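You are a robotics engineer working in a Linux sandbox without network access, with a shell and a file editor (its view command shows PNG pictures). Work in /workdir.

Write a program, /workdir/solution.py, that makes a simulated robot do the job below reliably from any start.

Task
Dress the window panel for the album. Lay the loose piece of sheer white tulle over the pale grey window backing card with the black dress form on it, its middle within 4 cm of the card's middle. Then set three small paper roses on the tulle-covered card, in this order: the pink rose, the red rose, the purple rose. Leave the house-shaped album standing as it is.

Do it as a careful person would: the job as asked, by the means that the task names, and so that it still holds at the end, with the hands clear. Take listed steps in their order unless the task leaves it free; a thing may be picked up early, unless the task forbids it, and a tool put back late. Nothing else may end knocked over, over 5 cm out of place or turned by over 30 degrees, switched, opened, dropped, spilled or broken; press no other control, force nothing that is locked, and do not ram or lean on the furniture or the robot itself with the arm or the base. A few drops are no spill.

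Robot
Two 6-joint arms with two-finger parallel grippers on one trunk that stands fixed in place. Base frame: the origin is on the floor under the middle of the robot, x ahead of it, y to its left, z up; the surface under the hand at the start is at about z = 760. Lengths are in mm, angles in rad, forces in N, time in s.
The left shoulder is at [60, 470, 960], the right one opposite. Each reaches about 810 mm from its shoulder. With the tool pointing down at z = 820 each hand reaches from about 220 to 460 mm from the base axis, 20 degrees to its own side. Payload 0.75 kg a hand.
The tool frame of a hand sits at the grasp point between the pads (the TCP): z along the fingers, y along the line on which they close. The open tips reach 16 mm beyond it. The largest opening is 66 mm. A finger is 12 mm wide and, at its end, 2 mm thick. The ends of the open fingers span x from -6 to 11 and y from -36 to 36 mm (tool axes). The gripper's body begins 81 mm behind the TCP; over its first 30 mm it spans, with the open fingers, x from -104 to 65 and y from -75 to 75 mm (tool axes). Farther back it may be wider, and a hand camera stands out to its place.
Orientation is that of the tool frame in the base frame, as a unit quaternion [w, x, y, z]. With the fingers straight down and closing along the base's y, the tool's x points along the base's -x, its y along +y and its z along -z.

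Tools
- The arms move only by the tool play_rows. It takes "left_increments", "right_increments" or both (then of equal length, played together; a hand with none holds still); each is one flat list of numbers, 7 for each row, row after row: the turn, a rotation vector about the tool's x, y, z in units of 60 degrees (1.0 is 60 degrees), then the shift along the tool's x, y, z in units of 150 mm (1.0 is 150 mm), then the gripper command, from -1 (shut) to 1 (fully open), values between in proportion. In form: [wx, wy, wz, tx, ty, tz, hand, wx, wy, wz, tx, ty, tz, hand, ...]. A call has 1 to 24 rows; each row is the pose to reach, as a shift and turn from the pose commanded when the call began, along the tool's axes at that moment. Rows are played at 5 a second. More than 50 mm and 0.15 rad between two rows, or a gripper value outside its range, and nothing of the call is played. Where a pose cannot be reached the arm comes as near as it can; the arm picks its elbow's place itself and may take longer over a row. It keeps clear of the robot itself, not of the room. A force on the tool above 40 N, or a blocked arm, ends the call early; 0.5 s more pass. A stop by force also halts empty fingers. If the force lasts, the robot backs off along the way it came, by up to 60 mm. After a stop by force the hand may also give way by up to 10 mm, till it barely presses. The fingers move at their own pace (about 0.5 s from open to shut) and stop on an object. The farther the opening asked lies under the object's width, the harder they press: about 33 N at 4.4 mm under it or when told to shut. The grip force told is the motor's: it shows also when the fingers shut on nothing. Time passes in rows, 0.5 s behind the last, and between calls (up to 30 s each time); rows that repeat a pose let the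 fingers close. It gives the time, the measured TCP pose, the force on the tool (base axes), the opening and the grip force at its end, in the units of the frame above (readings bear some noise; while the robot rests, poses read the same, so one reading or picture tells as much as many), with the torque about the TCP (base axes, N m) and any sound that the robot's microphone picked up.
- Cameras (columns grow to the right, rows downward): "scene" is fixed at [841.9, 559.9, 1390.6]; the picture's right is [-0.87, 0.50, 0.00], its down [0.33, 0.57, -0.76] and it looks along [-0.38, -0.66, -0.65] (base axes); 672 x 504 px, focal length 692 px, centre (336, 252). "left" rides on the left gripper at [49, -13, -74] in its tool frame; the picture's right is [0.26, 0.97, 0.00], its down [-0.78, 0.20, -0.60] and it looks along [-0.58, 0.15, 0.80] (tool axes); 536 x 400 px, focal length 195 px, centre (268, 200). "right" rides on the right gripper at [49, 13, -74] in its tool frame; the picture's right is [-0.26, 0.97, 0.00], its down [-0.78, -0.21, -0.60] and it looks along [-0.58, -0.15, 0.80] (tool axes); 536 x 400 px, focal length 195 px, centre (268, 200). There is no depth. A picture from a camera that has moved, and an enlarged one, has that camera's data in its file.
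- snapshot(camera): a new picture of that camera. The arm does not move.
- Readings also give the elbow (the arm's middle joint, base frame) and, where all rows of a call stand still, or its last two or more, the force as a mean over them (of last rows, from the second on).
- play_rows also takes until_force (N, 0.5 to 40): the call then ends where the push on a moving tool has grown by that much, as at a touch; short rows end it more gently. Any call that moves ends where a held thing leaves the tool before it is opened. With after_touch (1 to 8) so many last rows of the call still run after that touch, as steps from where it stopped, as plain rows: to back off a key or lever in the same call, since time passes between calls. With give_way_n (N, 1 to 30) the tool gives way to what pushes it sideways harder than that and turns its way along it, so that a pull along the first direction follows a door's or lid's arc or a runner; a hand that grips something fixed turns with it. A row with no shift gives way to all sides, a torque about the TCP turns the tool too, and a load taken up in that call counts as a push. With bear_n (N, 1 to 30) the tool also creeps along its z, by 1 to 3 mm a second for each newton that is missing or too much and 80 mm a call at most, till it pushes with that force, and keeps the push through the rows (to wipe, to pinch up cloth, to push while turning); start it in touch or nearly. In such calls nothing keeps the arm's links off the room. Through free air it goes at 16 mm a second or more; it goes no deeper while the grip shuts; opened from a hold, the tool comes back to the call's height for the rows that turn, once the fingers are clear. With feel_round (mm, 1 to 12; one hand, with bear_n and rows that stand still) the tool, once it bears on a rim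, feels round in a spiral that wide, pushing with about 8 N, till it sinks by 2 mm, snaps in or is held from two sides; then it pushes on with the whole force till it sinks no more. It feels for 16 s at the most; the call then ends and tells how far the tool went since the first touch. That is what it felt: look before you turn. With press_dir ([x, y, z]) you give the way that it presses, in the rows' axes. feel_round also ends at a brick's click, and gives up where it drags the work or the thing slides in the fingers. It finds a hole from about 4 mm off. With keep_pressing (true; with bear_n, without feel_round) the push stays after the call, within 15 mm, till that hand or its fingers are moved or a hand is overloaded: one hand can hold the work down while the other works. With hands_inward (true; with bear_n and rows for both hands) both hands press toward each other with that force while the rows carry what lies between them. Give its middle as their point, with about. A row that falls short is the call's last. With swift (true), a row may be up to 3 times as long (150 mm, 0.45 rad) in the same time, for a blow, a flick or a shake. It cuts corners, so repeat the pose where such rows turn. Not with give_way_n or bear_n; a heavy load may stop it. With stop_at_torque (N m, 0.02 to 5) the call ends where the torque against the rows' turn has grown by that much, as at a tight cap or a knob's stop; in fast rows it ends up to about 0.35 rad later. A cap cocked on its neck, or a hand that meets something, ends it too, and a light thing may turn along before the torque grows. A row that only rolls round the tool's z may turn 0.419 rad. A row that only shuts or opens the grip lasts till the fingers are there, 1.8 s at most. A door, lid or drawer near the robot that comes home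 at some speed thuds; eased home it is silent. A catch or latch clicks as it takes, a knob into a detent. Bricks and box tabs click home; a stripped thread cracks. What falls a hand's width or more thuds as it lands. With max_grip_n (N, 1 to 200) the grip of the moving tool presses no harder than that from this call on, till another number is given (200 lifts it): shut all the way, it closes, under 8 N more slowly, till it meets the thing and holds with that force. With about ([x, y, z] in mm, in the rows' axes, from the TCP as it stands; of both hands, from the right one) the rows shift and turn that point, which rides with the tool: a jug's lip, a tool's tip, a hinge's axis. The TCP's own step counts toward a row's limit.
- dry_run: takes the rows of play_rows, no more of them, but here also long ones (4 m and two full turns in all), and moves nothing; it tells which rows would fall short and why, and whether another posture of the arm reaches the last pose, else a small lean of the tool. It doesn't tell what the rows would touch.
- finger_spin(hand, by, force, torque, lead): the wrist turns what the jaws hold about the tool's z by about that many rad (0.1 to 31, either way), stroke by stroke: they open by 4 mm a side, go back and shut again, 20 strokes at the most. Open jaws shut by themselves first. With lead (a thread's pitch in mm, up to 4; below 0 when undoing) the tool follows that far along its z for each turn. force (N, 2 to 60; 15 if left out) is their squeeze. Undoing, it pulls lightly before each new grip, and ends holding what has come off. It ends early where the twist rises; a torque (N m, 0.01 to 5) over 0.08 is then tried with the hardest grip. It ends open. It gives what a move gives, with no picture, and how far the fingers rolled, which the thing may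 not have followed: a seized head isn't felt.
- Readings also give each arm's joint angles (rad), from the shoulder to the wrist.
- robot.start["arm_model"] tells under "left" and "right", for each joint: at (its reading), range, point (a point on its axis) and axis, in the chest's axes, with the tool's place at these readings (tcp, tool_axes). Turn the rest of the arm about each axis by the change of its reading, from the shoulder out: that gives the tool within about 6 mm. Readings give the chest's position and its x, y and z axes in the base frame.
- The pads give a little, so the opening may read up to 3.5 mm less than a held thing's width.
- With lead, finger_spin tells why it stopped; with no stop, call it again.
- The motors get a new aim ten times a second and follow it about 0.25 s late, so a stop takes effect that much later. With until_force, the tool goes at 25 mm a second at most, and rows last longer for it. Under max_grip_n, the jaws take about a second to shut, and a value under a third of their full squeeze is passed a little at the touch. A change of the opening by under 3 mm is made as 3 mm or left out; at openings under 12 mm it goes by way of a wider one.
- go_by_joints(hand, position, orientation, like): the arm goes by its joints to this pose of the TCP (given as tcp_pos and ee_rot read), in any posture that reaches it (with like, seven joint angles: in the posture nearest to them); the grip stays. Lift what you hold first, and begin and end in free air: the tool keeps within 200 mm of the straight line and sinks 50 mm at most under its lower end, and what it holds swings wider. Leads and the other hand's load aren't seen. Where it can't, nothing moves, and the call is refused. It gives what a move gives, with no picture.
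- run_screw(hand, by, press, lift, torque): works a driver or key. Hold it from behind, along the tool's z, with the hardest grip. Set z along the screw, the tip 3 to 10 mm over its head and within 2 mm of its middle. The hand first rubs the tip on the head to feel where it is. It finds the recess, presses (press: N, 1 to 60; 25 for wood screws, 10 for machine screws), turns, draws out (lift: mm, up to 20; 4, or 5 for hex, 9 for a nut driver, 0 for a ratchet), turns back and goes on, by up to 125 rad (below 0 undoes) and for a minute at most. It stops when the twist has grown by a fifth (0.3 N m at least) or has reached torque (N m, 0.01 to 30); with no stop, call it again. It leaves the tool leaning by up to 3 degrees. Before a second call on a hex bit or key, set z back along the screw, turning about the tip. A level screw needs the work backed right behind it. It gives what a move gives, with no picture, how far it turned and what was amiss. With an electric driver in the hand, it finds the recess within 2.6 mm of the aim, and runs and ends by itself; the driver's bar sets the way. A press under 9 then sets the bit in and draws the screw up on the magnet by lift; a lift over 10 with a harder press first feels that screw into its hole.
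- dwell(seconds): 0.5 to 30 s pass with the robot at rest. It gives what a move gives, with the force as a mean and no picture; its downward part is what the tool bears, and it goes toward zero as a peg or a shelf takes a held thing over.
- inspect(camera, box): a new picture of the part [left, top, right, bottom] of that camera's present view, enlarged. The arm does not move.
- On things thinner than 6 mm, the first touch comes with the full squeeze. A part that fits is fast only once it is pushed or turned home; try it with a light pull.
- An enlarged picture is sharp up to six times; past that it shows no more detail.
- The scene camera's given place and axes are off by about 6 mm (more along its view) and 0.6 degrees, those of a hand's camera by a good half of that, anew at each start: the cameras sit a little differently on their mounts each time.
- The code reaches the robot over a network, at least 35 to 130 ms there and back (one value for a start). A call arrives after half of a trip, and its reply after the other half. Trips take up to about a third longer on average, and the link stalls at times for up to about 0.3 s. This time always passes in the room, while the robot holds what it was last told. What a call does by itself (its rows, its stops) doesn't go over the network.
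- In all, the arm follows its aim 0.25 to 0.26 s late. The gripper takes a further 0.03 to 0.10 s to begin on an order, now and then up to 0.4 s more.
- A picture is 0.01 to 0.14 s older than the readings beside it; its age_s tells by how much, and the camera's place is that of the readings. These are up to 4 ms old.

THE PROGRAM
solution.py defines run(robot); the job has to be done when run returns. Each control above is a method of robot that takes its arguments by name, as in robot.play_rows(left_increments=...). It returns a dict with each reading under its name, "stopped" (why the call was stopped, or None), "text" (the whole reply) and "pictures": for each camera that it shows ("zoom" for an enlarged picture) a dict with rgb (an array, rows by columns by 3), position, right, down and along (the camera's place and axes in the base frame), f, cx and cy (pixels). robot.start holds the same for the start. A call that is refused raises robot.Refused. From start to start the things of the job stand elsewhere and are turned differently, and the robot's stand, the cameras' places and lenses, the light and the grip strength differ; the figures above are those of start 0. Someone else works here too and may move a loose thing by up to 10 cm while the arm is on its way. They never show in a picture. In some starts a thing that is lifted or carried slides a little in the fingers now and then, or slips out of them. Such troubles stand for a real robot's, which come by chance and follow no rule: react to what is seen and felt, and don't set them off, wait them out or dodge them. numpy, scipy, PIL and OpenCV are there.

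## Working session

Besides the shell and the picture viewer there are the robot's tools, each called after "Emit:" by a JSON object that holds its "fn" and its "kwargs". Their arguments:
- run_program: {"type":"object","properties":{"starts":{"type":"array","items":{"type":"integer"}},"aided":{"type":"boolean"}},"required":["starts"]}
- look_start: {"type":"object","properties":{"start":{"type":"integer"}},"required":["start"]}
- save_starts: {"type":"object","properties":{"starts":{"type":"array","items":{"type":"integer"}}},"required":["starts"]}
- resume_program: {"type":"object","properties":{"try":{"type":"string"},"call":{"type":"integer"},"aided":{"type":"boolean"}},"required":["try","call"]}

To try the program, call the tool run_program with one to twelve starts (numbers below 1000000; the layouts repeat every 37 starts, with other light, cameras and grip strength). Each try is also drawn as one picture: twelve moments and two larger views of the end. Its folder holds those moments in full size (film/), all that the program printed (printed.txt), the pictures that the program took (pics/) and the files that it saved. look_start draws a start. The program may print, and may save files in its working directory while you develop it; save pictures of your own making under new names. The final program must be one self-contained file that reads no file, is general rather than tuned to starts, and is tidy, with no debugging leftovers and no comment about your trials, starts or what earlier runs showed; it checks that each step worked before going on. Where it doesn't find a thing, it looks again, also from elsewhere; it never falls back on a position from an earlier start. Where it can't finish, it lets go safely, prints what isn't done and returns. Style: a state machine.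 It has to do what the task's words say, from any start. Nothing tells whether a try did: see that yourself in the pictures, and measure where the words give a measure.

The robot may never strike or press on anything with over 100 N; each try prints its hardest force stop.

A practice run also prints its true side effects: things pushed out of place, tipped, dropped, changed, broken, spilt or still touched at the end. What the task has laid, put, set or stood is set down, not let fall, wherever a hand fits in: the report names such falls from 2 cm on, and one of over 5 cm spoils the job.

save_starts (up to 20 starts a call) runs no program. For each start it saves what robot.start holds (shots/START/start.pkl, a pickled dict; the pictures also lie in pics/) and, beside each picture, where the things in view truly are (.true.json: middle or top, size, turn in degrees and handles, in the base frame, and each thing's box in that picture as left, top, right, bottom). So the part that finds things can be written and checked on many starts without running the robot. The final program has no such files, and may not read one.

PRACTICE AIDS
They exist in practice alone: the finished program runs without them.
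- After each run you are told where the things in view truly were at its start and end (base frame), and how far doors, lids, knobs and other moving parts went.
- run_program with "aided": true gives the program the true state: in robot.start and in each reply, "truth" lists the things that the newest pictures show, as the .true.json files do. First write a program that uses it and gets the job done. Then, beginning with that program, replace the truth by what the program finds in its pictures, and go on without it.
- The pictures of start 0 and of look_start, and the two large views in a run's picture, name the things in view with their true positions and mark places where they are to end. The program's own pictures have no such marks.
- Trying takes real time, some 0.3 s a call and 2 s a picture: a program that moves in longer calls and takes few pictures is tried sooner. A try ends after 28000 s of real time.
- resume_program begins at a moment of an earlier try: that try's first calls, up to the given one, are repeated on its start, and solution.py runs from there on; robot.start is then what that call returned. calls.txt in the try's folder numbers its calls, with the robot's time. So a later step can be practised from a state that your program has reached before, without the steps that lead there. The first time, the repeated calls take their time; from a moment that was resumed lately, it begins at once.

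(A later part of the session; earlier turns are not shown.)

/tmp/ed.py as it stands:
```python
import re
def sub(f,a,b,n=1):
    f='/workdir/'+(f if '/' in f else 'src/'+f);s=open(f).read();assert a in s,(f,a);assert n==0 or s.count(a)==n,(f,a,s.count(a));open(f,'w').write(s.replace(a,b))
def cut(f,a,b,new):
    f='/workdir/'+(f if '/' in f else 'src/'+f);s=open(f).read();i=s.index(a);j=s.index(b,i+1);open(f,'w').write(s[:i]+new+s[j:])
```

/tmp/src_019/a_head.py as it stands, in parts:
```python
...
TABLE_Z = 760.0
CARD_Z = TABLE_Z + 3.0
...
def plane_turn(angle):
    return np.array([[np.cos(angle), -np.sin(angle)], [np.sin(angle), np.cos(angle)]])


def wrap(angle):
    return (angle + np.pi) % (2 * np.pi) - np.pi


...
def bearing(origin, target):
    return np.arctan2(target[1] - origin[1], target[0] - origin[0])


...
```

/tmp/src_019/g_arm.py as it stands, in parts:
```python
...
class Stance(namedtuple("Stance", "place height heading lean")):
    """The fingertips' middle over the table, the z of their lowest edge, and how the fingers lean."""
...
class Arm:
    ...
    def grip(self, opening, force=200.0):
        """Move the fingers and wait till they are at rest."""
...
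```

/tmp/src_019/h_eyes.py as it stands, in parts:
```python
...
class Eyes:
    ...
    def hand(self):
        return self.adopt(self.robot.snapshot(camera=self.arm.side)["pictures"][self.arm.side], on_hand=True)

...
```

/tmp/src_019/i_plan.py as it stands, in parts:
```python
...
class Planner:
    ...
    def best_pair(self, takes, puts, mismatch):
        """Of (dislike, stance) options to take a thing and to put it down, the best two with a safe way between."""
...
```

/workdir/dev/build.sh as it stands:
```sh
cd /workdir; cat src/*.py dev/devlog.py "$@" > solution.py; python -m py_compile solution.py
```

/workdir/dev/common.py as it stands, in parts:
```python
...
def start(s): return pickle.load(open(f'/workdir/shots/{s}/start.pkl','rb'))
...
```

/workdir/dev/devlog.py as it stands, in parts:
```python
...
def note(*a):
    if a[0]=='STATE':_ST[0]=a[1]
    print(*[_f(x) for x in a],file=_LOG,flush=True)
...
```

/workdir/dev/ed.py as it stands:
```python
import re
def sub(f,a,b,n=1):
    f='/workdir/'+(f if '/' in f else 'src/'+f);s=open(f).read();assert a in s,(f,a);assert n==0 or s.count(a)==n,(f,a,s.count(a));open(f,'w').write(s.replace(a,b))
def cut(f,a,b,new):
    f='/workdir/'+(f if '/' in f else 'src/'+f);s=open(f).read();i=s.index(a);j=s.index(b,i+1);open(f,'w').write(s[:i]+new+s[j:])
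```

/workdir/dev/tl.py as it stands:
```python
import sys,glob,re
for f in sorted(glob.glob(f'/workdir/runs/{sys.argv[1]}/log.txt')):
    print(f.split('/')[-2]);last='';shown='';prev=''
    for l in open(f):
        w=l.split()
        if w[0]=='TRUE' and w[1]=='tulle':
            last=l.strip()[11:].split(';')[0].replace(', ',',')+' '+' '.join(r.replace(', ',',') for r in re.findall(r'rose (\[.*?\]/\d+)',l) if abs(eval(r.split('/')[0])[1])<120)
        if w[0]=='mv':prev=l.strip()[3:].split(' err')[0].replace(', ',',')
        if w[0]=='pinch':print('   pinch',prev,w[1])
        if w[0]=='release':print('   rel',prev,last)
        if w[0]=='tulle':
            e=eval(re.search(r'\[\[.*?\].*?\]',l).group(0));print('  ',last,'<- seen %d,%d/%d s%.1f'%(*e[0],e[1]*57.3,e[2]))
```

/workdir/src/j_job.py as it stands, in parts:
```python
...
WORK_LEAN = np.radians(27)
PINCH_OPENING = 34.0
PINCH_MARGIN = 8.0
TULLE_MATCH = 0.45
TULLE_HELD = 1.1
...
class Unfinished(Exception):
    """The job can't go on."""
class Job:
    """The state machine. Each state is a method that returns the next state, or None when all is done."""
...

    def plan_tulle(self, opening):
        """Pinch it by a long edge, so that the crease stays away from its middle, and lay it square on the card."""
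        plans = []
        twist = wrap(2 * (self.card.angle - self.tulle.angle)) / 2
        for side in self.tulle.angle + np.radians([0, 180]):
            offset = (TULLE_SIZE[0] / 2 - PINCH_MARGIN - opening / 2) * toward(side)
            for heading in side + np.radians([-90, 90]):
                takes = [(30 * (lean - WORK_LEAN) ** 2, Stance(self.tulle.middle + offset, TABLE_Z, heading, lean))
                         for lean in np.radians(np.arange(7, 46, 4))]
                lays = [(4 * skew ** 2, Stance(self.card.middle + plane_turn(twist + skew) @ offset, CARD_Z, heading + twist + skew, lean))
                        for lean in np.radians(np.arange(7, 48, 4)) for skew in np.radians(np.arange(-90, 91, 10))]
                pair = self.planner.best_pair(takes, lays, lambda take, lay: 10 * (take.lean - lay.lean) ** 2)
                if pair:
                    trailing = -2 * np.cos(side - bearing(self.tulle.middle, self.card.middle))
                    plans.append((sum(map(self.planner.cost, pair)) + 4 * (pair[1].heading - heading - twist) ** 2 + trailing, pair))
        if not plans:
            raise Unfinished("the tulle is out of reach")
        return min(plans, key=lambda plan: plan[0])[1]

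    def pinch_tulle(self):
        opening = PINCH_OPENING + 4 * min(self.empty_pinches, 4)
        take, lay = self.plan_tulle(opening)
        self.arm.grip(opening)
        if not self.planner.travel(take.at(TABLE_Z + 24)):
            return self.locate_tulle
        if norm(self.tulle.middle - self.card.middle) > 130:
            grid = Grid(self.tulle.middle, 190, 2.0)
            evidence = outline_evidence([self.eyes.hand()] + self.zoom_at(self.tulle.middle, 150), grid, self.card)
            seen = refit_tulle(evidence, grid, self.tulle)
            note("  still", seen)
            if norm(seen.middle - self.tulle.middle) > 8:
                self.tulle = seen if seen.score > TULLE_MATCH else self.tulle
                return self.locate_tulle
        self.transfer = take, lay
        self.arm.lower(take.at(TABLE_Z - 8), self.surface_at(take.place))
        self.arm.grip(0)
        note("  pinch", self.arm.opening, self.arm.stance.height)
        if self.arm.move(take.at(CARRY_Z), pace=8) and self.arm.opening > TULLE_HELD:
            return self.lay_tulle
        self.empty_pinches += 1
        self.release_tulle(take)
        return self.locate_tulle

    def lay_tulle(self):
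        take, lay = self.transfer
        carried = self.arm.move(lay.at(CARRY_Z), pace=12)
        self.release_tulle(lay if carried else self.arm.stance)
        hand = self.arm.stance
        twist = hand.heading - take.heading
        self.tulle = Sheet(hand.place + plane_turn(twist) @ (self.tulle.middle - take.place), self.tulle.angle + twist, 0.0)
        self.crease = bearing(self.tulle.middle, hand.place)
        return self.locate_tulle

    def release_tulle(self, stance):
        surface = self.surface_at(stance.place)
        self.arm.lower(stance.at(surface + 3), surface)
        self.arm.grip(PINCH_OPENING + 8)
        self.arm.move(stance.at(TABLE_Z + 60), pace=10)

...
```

View /workdir/dev/m1.png

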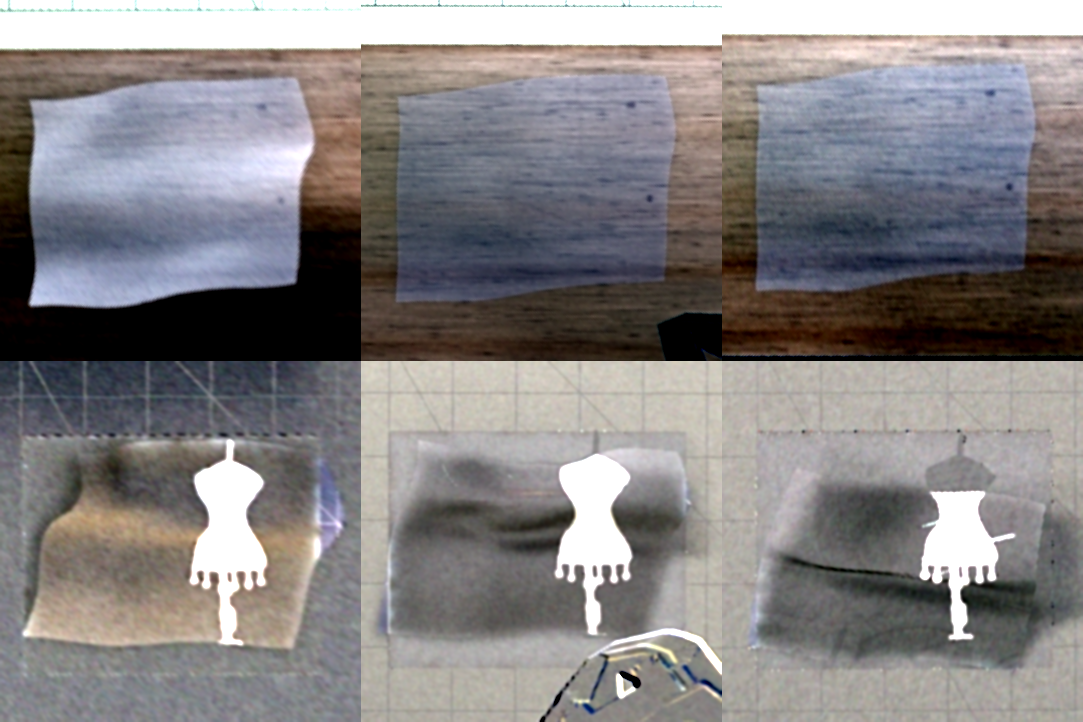

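```bash
cd /workdir; cat > /tmp/e.py <<'E'
import sys;sys.path.insert(0,'/workdir/dev')
from ed import *
J='j_job.py'
cut(J,'    def plan_tulle','        self.arm.grip(opening)','''    def plan_tulle(self, grip_point):
        """The stances that pinch a lengthwise fold at this point of the tulle, and lay it square on the card."""
        twist = wrap(2 * (self.card.angle - self.tulle.angle)) / 2
        angle = self.card.angle - twist
        offset = plane_turn(angle) @ grip_point
        plans = []
        for heading in angle + np.radians([-90, 90]):
            takes = [(30 * (lean - WORK_LEAN) ** 2, Stance(self.tulle.middle + offset, TABLE_Z, heading, lean))
                     for lean in np.radians(np.arange(7, 46, 4))]
            lays = [(4 * skew ** 2, Stance(self.card.middle + plane_turn(twist + skew) @ offset, CARD_Z, heading + twist + skew, lean))
                    for lean in np.radians(np.arange(7, 48, 4)) for skew in np.radians(np.arange(-90, 91, 10))]
            pair = self.planner.best_pair(takes, lays, lambda take, lay: 30 * (take.lean - lay.lean) ** 2)
            if pair:
                plans.append((sum(map(self.planner.cost, pair)) + 4 * (pair[1].heading - heading - twist) ** 2, pair))
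        if not plans:
            raise Unfinished("the tulle is out of reach")
        return min(plans, key=lambda plan: plan[0])[1]

    def pinch_tulle(self):
        *grip_point, opening = PINCHES[self.empty_pinches % len(PINCHES)]
        take, lay = self.plan_tulle(grip_point)
''')
sub(J,'PINCH_OPENING = 34.0\nPINCH_MARGIN = 8.0\n','PINCHES = [(12, -44, 16), (12, -44, 20), (12, -44, 24), (12, -40, 30), (16, 0, 34), (12, 0, 42)]\n')
sub(J,'PINCH_OPENING + 8','30')
sub(J,'        self.crease = bearing(self.tulle.middle, hand.place)\n','        self.crease = self.card.angle\n')
E
python /tmp/e.py; cat > dev/x3.py <<'E'

_init=Job.__init__
def _init2(s,robot):
    _init(s,robot)
    x=max(t['centre'][0] for t in robot.start['truth'] if t['name']=='paper rose')
    PINCHES[:]=VAR[int(x)]+PINCHES[-2:];note('NB',PINCHES[:2])
Job.__init__=_init2
VAR={546:[(12,-46,o) for o in(12,16,20,24)],576:[(12,-46,o) for o in(20,24,28)],607:[(12,-28,o) for o in(16,20,24)]}
E
sh dev/build.sh dev/x3.py
```

```text
(no output)
```

Emit:
{"fn": "run_program", "kwargs": {"starts": [0,1,3], "aided": true}}

```text
start 0: the program ran to its end; ended at 396 s after 267 calls; force stops 0; side effects: none; picture: runs/025_start0/film.png
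truly, at the start (base frame, mm): tulle piece middle [304.0, 17.0, 763.0], its own corners [[258.0, 71.0, 760.0], [266.0, -36.0, 760.0], [348.0, -36.0, 760.0], [340.0, 71.0, 760.0]], 100% lying open; window backing top [467.0, 22.0, 763.0], turned -92.0 degrees; paper rose middle [415.0, 207.0, 764.0], turned 115.0 degrees; paper rose middle [546.0, 249.0, 764.0], turned 24.0 degrees; paper rose middle [457.0, 311.0, 764.0], turned -127.0 degrees; mini album middle [611.0, -225.0, 866.0], turned -86.0 degrees; large tulle bow middle [570.0, -175.0, 956.0], its own corners [[566.0, -233.0, 946.0], [568.0, -162.0, 978.0], [565.0, -146.0, 923.0], [573.0, -121.0, 932.0]], 31% lying open; window backing middle [467.0, 22.0, 762.0], turned -90.0 degrees; large tulle bow knot middle [579.0, -179.0, 954.0], turned to -0.1 degrees (shut 0.0, open 188.0); small tulle bow middle [566.0, -265.0, 969.0], its own corners [[558.0, -241.0, 995.0], [560.0, -262.0, 999.0], [558.0, -286.0, 994.0], [559.0, -231.0, 987.0]], 23% lying open; small tulle bow knot middle [570.0, -266.0, 954.0], turned to -0.0 degrees (shut 0.0, open 188.0); album cover middle [558.0, -220.0, 860.0], turned to 24.8 degrees (shut 0.0, open 255.0); striped album page middle [590.0, -219.0, 847.0], turned to 8.5 degrees (shut 0.0, open 255.0); flowered album page middle [595.0, -223.0, 850.0], turned to 9.6 degrees (shut 0.0, open 255.0); craft mat top [527.0, -68.0, 761.0], turned -90.0 degrees; dotted album page middle [613.0, -224.0, 850.0], turned to 2.7 degrees (shut 0.0, open 255.0)
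truly, at the end (base frame, mm): tulle piece middle [470.0, 34.0, 767.0], its own corners [[450.0, 101.0, 764.0], [416.0, -2.0, 763.0], [493.0, -31.0, 763.0], [516.0, 71.0, 774.0]], 100% lying open; window backing top [467.0, 22.0, 763.0], turned -92.0 degrees; paper rose middle [459.0, 59.0, 768.0], turned 141.0 degrees; paper rose middle [455.0, 26.0, 768.0], turned 21.0 degrees; paper rose middle [445.0, -4.0, 768.0], turned -78.0 degrees; mini album middle [611.0, -225.0, 866.0], turned -86.0 degrees; small tulle bow middle [566.0, -265.0, 969.0], its own corners [[558.0, -241.0, 995.0], [560.0, -262.0, 999.0], [558.0, -286.0, 994.0], [559.0, -231.0, 987.0]], 23% lying open; album cover middle [558.0, -220.0, 860.0], turned to 24.9 degrees (shut 0.0, open 255.0); large tulle bow knot middle [579.0, -179.0, 954.0], turned to -0.1 degrees (shut 0.0, open 188.0); large tulle bow middle [570.0, -175.0, 956.0], its own corners [[566.0, -233.0, 946.0], [568.0, -162.0, 978.0], [564.0, -146.0, 923.0], [573.0, -121.0, 932.0]], 31% lying open; flowered album page middle [595.0, -223.0, 850.0], turned to 9.6 degrees (shut 0.0, open 255.0); striped album page middle [590.0, -219.0, 847.0], turned to 8.4 degrees (shut 0.0, open 255.0); dotted album page middle [613.0, -224.0, 850.0], turned to 2.7 degrees (shut 0.0, open 255.0)
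truly, parts that move: large tulle bow knot turns from 0 (shut) to 188 (open) degrees: -0.1 at the start, -0.1 to -0.1 on the way, -0.1 at the end; small tulle bow knot turns from 0 (shut) to 188 (open) degrees: -0 at the start, -0 to -0 on the way, -0 at the end; album cover turns from 0 (shut) to 255 (open) degrees: 24.8 at the start, 24.8 to 24.9 on the way, 24.9 at the end; striped album page turns from 0 (shut) to 255 (open) degrees: 8.5 at the start, 8.4 to 8.5 on the way, 8.4 at the end; flowered album page turns from 0 (shut) to 255 (open) degrees: 9.6 at the start, 9.6 to 9.6 on the way, 9.6 at the end; dotted album page turns from 0 (shut) to 255 (open) degrees: 2.7 at the start, 2.7 to 2.7 on the way, 2.7 at the end; desk lamp head turns from 0 (shut) to 50 (open) degrees: 0 at the start, 0 to 0 on the way, 0 at the end

start 1: the program ran to its end; ended at 343 s after 235 calls; force stops 0; side effects: none; picture: runs/025_start1/film.png
truly, at the start (base frame, mm): tulle piece middle [304.0, -33.0, 763.0], its own corners [[258.0, 21.0, 760.0], [266.0, -86.0, 760.0], [348.0, -86.0, 760.0], [340.0, 21.0, 760.0]], 100% lying open; window backing top [467.0, -28.0, 763.0], turned -92.0 degrees; paper rose middle [395.0, 247.0, 764.0], turned 130.0 degrees; paper rose middle [576.0, 232.0, 764.0], turned 71.0 degrees; paper rose middle [411.0, 131.0, 764.0], turned 77.0 degrees; mini album middle [626.0, -254.0, 866.0], turned 63.0 degrees; large tulle bow knot middle [630.0, -310.0, 954.0], turned to -0.2 degrees (shut 0.0, open 188.0); large tulle bow middle [636.0, -318.0, 956.0], its own corners [[669.0, -271.0, 946.0], [631.0, -330.0, 978.0], [626.0, -345.0, 923.0], [606.0, -363.0, 932.0]], 32% lying open; craft mat top [527.0, -118.0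, 761.0], turned -90.0 degrees; dotted album page middle [625.0, -254.0, 850.0], turned to 2.8 degrees (shut 0.0, open 255.0); window backing middle [467.0, -28.0, 762.0], turned -90.0 degrees; small tulle bow middle [686.0, -243.0, 969.0], its own corners [[680.0, -267.0, 995.0], [689.0, -249.0, 999.0], [703.0, -229.0, 994.0], [674.0, -276.0, 987.0]], 23% lying open; small tulle bow knot middle [682.0, -240.0, 954.0], turned to -0.1 degrees (shut 0.0, open 188.0); flowered album page middle [639.0, -264.0, 850.0], turned to 9.6 degrees (shut 0.0, open 255.0); striped album page middle [641.0, -270.0, 847.0], turned to 8.5 degrees (shut 0.0, open 255.0); album cover middle [669.0, -285.0, 860.0], turned to 24.8 degrees (shut 0.0, open 255.0)
truly, at the end (base frame, mm): tulle piece middle [466.0, -31.0, 766.0], its own corners [[409.0, 11.0, 763.0], [445.0, -91.0, 763.0], [513.0, -77.0, 763.0], [490.0, 28.0, 763.0]], 100% lying open; window backing top [467.0, -28.0, 763.0], turned -92.0 degrees; paper rose middle [446.0, -13.0, 768.0], turned -157.0 degrees; paper rose middle [448.0, -37.0, 768.0], turned 48.0 degrees; paper rose middle [453.0, -57.0, 767.0], turned 99.0 degrees; mini album middle [626.0, -254.0, 866.0], turned 63.0 degrees; large tulle bow middle [636.0, -318.0, 956.0], its own corners [[669.0, -271.0, 946.0], [631.0, -330.0, 978.0], [626.0, -345.0, 923.0], [606.0, -363.0, 932.0]], 32% lying open; large tulle bow knot middle [630.0, -310.0, 954.0], turned to -0.2 degrees (shut 0.0, open 188.0); window frame middle [554.0, 555.0, 761.0], turned -93.0 degrees; dotted album page middle [624.0, -254.0, 850.0], turned to 2.7 degrees (shut 0.0, open 255.0); flowered album page middle [639.0, -264.0, 850.0], turned to 9.6 degrees (shut 0.0, open 255.0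); striped album page middle [641.0, -270.0, 847.0], turned to 8.4 degrees (shut 0.0, open 255.0); powdered tag middle [538.0, 715.0, 761.0], turned -4.0 degrees; small tulle bow middle [686.0, -243.0, 969.0], its own corners [[680.0, -267.0, 995.0], [689.0, -249.0, 999.0], [703.0, -229.0, 994.0], [674.0, -276.0, 987.0]], 23% lying open; album cover middle [669.0, -285.0, 860.0], turned to 24.8 degrees (shut 0.0, open 255.0); small tulle bow knot middle [682.0, -240.0, 954.0], turned to -0.1 degrees (shut 0.0, open 188.0)
truly, parts that move: large tulle bow knot turns from 0 (shut) to 188 (open) degrees: -0.2 at the start, -0.2 to -0.2 on the way, -0.2 at the end; dotted album page turns from 0 (shut) to 255 (open) degrees: 2.8 at the start, 2.7 to 2.8 on the way, 2.7 at the end; small tulle bow knot turns from 0 (shut) to 188 (open) degrees: -0.1 at the start, -0.1 to -0.1 on the way, -0.1 at the end; flowered album page turns from 0 (shut) to 255 (open) degrees: 9.6 at the start, 9.6 to 9.6 on the way, 9.6 at the end; striped album page turns from 0 (shut) to 255 (open) degrees: 8.5 at the start, 8.4 to 8.5 on the way, 8.4 at the end; album cover turns from 0 (shut) to 255 (open) degrees: 24.8 at the start, 24.8 to 24.8 on the way, 24.8 at the end; striped photo flap turns from 0 (shut) to 165 (open) degrees: 0 at the start, 0 to 0 on the way, 0 at the end; desk lamp head turns from 0 (shut) to 50 (open) degrees: 0 at the start, 0 to 0 on the way, 0 at the end
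Not done: set the purple rose (the purple rose is lost).

start 3: the program ran to its end; ended at 283 s after 196 calls; force stops 0; side effects: none; picture: runs/025_start3/film.png
truly, at the start (base frame, mm): tulle piece middle [304.0, 17.0, 763.0], its own corners [[258.0, 71.0, 760.0], [266.0, -36.0, 760.0], [348.0, -36.0, 760.0], [340.0, 71.0, 760.0]], 100% lying open; window backing top [467.0, 22.0, 763.0], turned -92.0 degrees; paper rose middle [472.0, 304.0, 764.0], turned -159.0 degrees; paper rose middle [607.0, 309.0, 764.0], turned -89.0 degrees; paper rose middle [406.0, 295.0, 764.0], turned 49.0 degrees; mini album middle [632.0, -172.0, 866.0], turned 58.0 degrees; window backing middle [467.0, 22.0, 762.0], turned -90.0 degrees; craft mat top [527.0, -68.0, 761.0], turned -90.0 degrees; large tulle bow knot middle [630.0, -228.0, 954.0], turned to -0.2 degrees (shut 0.0, open 188.0); large tulle bow middle [634.0, -237.0, 956.0], its own corners [[673.0, -193.0, 946.0], [629.0, -248.0, 978.0], [622.0, -263.0, 923.0], [601.0, -278.0, 932.0]], 33% lying open; dotted album page middle [630.0, -172.0, 850.0], turned to 2.7 degrees (shut 0.0, open 255.0); flowered album page middle [643.0, -184.0, 850.0], turned to 9.6 degrees (shut 0.0, open 255.0); striped album page middle [645.0, -190.0, 847.0], turned to 8.5 degrees (shut 0.0, open 255.0); small tulle bow knot middle [689.0, -164.0, 954.0], turned to -0.1 degrees (shut 0.0, open 188.0); small tulle bow middle [692.0, -167.0, 969.0], its own corners [[684.0, -191.0, 995.0], [695.0, -173.0, 999.0], [711.0, -154.0, 994.0], [677.0, -198.0, 987.0]], 23% lying open; album cover middle [671.0, -207.0, 860.0], turned to 24.8 degrees (shut 0.0, open 255.0)
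truly, at the end (base frame, mm): tulle piece middle [463.0, 33.0, 765.0], its own corners [[415.0, 84.0, 763.0], [432.0, -22.0, 763.0], [502.0, -21.0, 766.0], [497.0, 86.0, 762.0]], 100% lying open; window backing top [467.0, 22.0, 763.0], turned -92.0 degrees; paper rose middle [449.0, 56.0, 770.0], turned -148.0 degrees; paper rose middle [450.0, 24.0, 768.0], turned -121.0 degrees; paper rose middle [450.0, -3.0, 767.0], turned 133.0 degrees; mini album middle [632.0, -172.0, 866.0], turned 58.0 degrees; large tulle bow middle [634.0, -237.0, 956.0], its own corners [[673.0, -193.0, 946.0], [629.0, -248.0, 978.0], [622.0, -263.0, 923.0], [601.0, -278.0, 932.0]], 33% lying open; large tulle bow knot middle [630.0, -228.0, 954.0], turned to -0.2 degrees (shut 0.0, open 188.0)
truly, parts that move: large tulle bow knot turns from 0 (shut) to 188 (open) degrees: -0.2 at the start, -0.2 to -0.2 on the way, -0.2 at the end; dotted album page turns from 0 (shut) to 255 (open) degrees: 2.7 at the start, 2.7 to 2.7 on the way, 2.7 at the end; flowered album page turns from 0 (shut) to 255 (open) degrees: 9.6 at the start, 9.6 to 9.6 on the way, 9.6 at the end; striped album page turns from 0 (shut) to 255 (open) degrees: 8.5 at the start, 8.4 to 8.5 on the way, 8.4 at the end; small tulle bow knot turns from 0 (shut) to 188 (open) degrees: -0.1 at the start, -0.1 to -0.1 on the way, -0.1 at the end; album cover turns from 0 (shut) to 255 (open) degrees: 24.8 at the start, 24.8 to 24.8 on the way, 24.8 at the end; desk lamp head turns from 0 (shut) to 50 (open) degrees: 0 at the start, 0 to 0 on the way, 0 at the end
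```

```bash
cd /workdir; ls; python dev/brief.py '025*'; python dev/tl.py '025*'
```

```text
__pycache__
dev
pics
runs
shots
solution.py
src
start0
025_start0 NB [[12, -46, 12], [12, -46, 16]]  LA CAL t1/-47 (442 T) t2/-48 ST LT (s0.73 d164) PT (1.6 z760.71) LT (s0.72 d157) PT (1.3 z760.88) LT (s0.73 d157) PT (0.8 z760.8) LT (s0.72 d154) PT (0.0 z760.77) LT (s0.73 d163) PT (1.5 z760.91) LAY LT (s2.53 d9) SORT ? ?  PICK g19.2 SET r772.19 CHK (s2.27 d9)  PICK g19.1 SET r772.66 CHK (s1.96 d9)  PICK g0.0 PICK FIND ?  PICK g18.1 SET r772.16 CHK (s1.6 d9)  | maxerr [3, 4, 6]  

025_start1 NB [[12, -46, 20], [12, -46, 24]]  LA CAL t1/-50 (441 T) t2/-51 ST LT (s0.72 d162) PT (0.9 z760.14) LT (s0.7 d156) PT (0.0 z762.48) LT (s0.75 d171) PT (1.6 z760.47) LAY LT (s2.14 d6) SORT ? ?  PICK FIND ? ?  PICK g19.5 SET r772.1 CHK (s2.05 d5)  PICK g19.2 SET r771.37 CHK (s1.72 d5)  PICK g19.2 SET r770.29 CHK (s1.32 d5) FIND ? ? ? ? ? ? ? ? ? ? | maxerr [4, 5, 7] Not done: set the purple rose (the purple rose is lost). 

025_start3 NB [[12, -28, 16], [12, -28, 20]]  LA CAL t1/-47 (466 T) t1/-47 ST LT (s0.77 d162) PT (0.0 z759.3) LT (s0.74 d156) PT (0.0 z759.47) LT (s0.78 d180) PT (1.6 z759.54) LAY LT (s2.37 d4) SORT ? ?  PICK g19.1 SET r773.18 CHK (s2.15 d9)  PICK g18.7 SET r772.55 CHK (s1.98 d9)  PICK g18.7 SET r770.76 CHK (s1.48 d9)  | maxerr [4, 4, 5]  

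025_start0
   [304,17,763] top 766 open 10 rot 4  <- seen 299,16/5 s0.7
   pinch [315.3,-30.5,755.0] [-85.0,27.0] 1.6
   [313,22,763] top 766 open 10 rot 8  <- seen 307,20/5 s0.7
   pinch [322.5,-24.9,755.0] [-85.0,27.0] 1.3
   [313,23,763] top 766 open 10 rot 6  <- seen 307,20/5 s0.7
   pinch [322.1,-24.8,757.5] [-85.0,27.0] 0.8
   [316,23,763] top 766 open 10 rot 5  <- seen 310,22/0 s0.7
   pinch [322.3,-24.1,757.5] [-90.0,27.0] 0.0
   [305,21,762] top 765 open 10 rot 19  <- seen 301,19/14 s0.7
   pinch [315.6,23.5,755.0] [-75.0,23.0] 1.5
   [470,34,769] top 783 open 10 rot -15  <- seen 466,28/-14 s2.5
   rel [457.8,55.1,771.3] [-48.0,23.0] [470,34,769] top 783 open 10 rot -15 [459,60,777]/4
   [470,34,768] top 782 open 10 rot -16 [459,59,768]/4 <- seen 466,29/-14 s2.3
   rel [449.6,25.5,770.5] [-48.0,23.0] [470,34,768] top 782 open 10 rot -16 [459,59,768]/4 [455,26,777]/1
   [470,34,767] top 783 open 10 rot -15 [459,59,768]/3 [455,26,768]/1 <- seen 466,29/-14 s2.0
   rel [441.4,-2.6,774.9] [-58.0,27.0] [470,34,767] top 783 open 10 rot -15 [459,59,768]/3 [455,26,768]/1 [447,-3,779]/12
   [470,34,767] top 783 open 10 rot -16 [459,59,768]/3 [455,26,768]/2 [445,-4,768]/1 <- seen 466,29/-14 s1.6
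025_start1
   [304,-33,763] top 766 open 10 rot 4  <- seen 299,-34/5 s0.7
   pinch [315.8,-81.1,755.0] [-85.0,31.0] 0.9
   [312,-30,763] top 766 open 10 rot 9  <- seen 305,-32/5 s0.7
   pinch [323.2,-82.4,760.0] [-85.0,31.0] 0.0
   [295,-22,763] top 766 open 10 rot -5  <- seen 290,-25/-5 s0.8
   pinch [298.9,-71.9,755.0] [-95.0,31.0] 1.6
   [466,-31,770] top 782 open 10 rot 16  <- seen 459,-35/20 s2.1
   rel [438.6,-13.0,769.5] [-51.4,27.0] [466,-31,769] top 781 open 10 rot 16 [446,-13,776]/1
   [466,-31,768] top 780 open 10 rot 15 [446,-13,773]/10 <- seen 459,-35/14 s2.0
   rel [448.3,-42.5,772.0] [-51.4,23.0] [466,-31,768] top 780 open 10 rot 15 [446,-13,773]/10 [448,-37,775]/1
   [466,-31,766] top 777 open 10 rot 16 [446,-13,768]/3 [448,-37,768]/2 <- seen 459,-35/14 s1.7
   rel [453.2,-65.6,772.8] [-51.4,27.0] [466,-31,766] top 777 open 10 rot 16 [446,-13,768]/3 [448,-37,768]/2 [453,-57,774]/3
   [466,-31,766] top 776 open 10 rot 16 [446,-13,768]/3 [448,-37,768]/2 [453,-57,767]/1 <- seen 459,-35/14 s1.3
025_start3
   [304,17,763] top 766 open 10 rot 4  <- seen 300,21/5 s0.8
   pinch [313.3,-5.6,755.0] [-85.0,23.0] 0.0
   [312,19,763] top 766 open 10 rot 9  <- seen 306,23/5 s0.7
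   pinch [320.7,-5.4,755.0] [-85.0,23.0] 0.0
   [287,31,764] top 767 open 10 rot 18  <- seen 282,33/14 s0.8
   pinch [300.7,8.2,755.0] [-75.0,23.0] 1.6
   [463,32,768] top 779 open 10 rot 6  <- seen 462,31/0 s2.4
   rel [447.7,56.1,775.3] [-47.8,23.0] [463,32,768] top 779 open 10 rot 6 [448,56,778]/3
   [463,32,766] top 778 open 10 rot 6 [448,56,772]/9 <- seen 461,35/5 s2.1
   rel [447.0,26.9,769.5] [-47.8,23.0] [463,32,766] top 778 open 10 rot 6 [448,56,772]/9 [450,24,777]/1
   [463,33,766] top 778 open 10 rot 6 [449,56,770]/7 [450,24,768]/5 <- seen 461,35/0 s2.0
   rel [448.5,-2.9,770.5] [-47.8,27.0] [463,33,766] top 778 open 10 rot 6 [449,56,770]/7 [450,24,768]/5 [450,-3,776]/0
   [463,33,765] top 778 open 10 rot 6 [449,56,770]/7 [450,24,768]/5 [450,-3,767]/0 <- seen 461,35/0 s1.5
```

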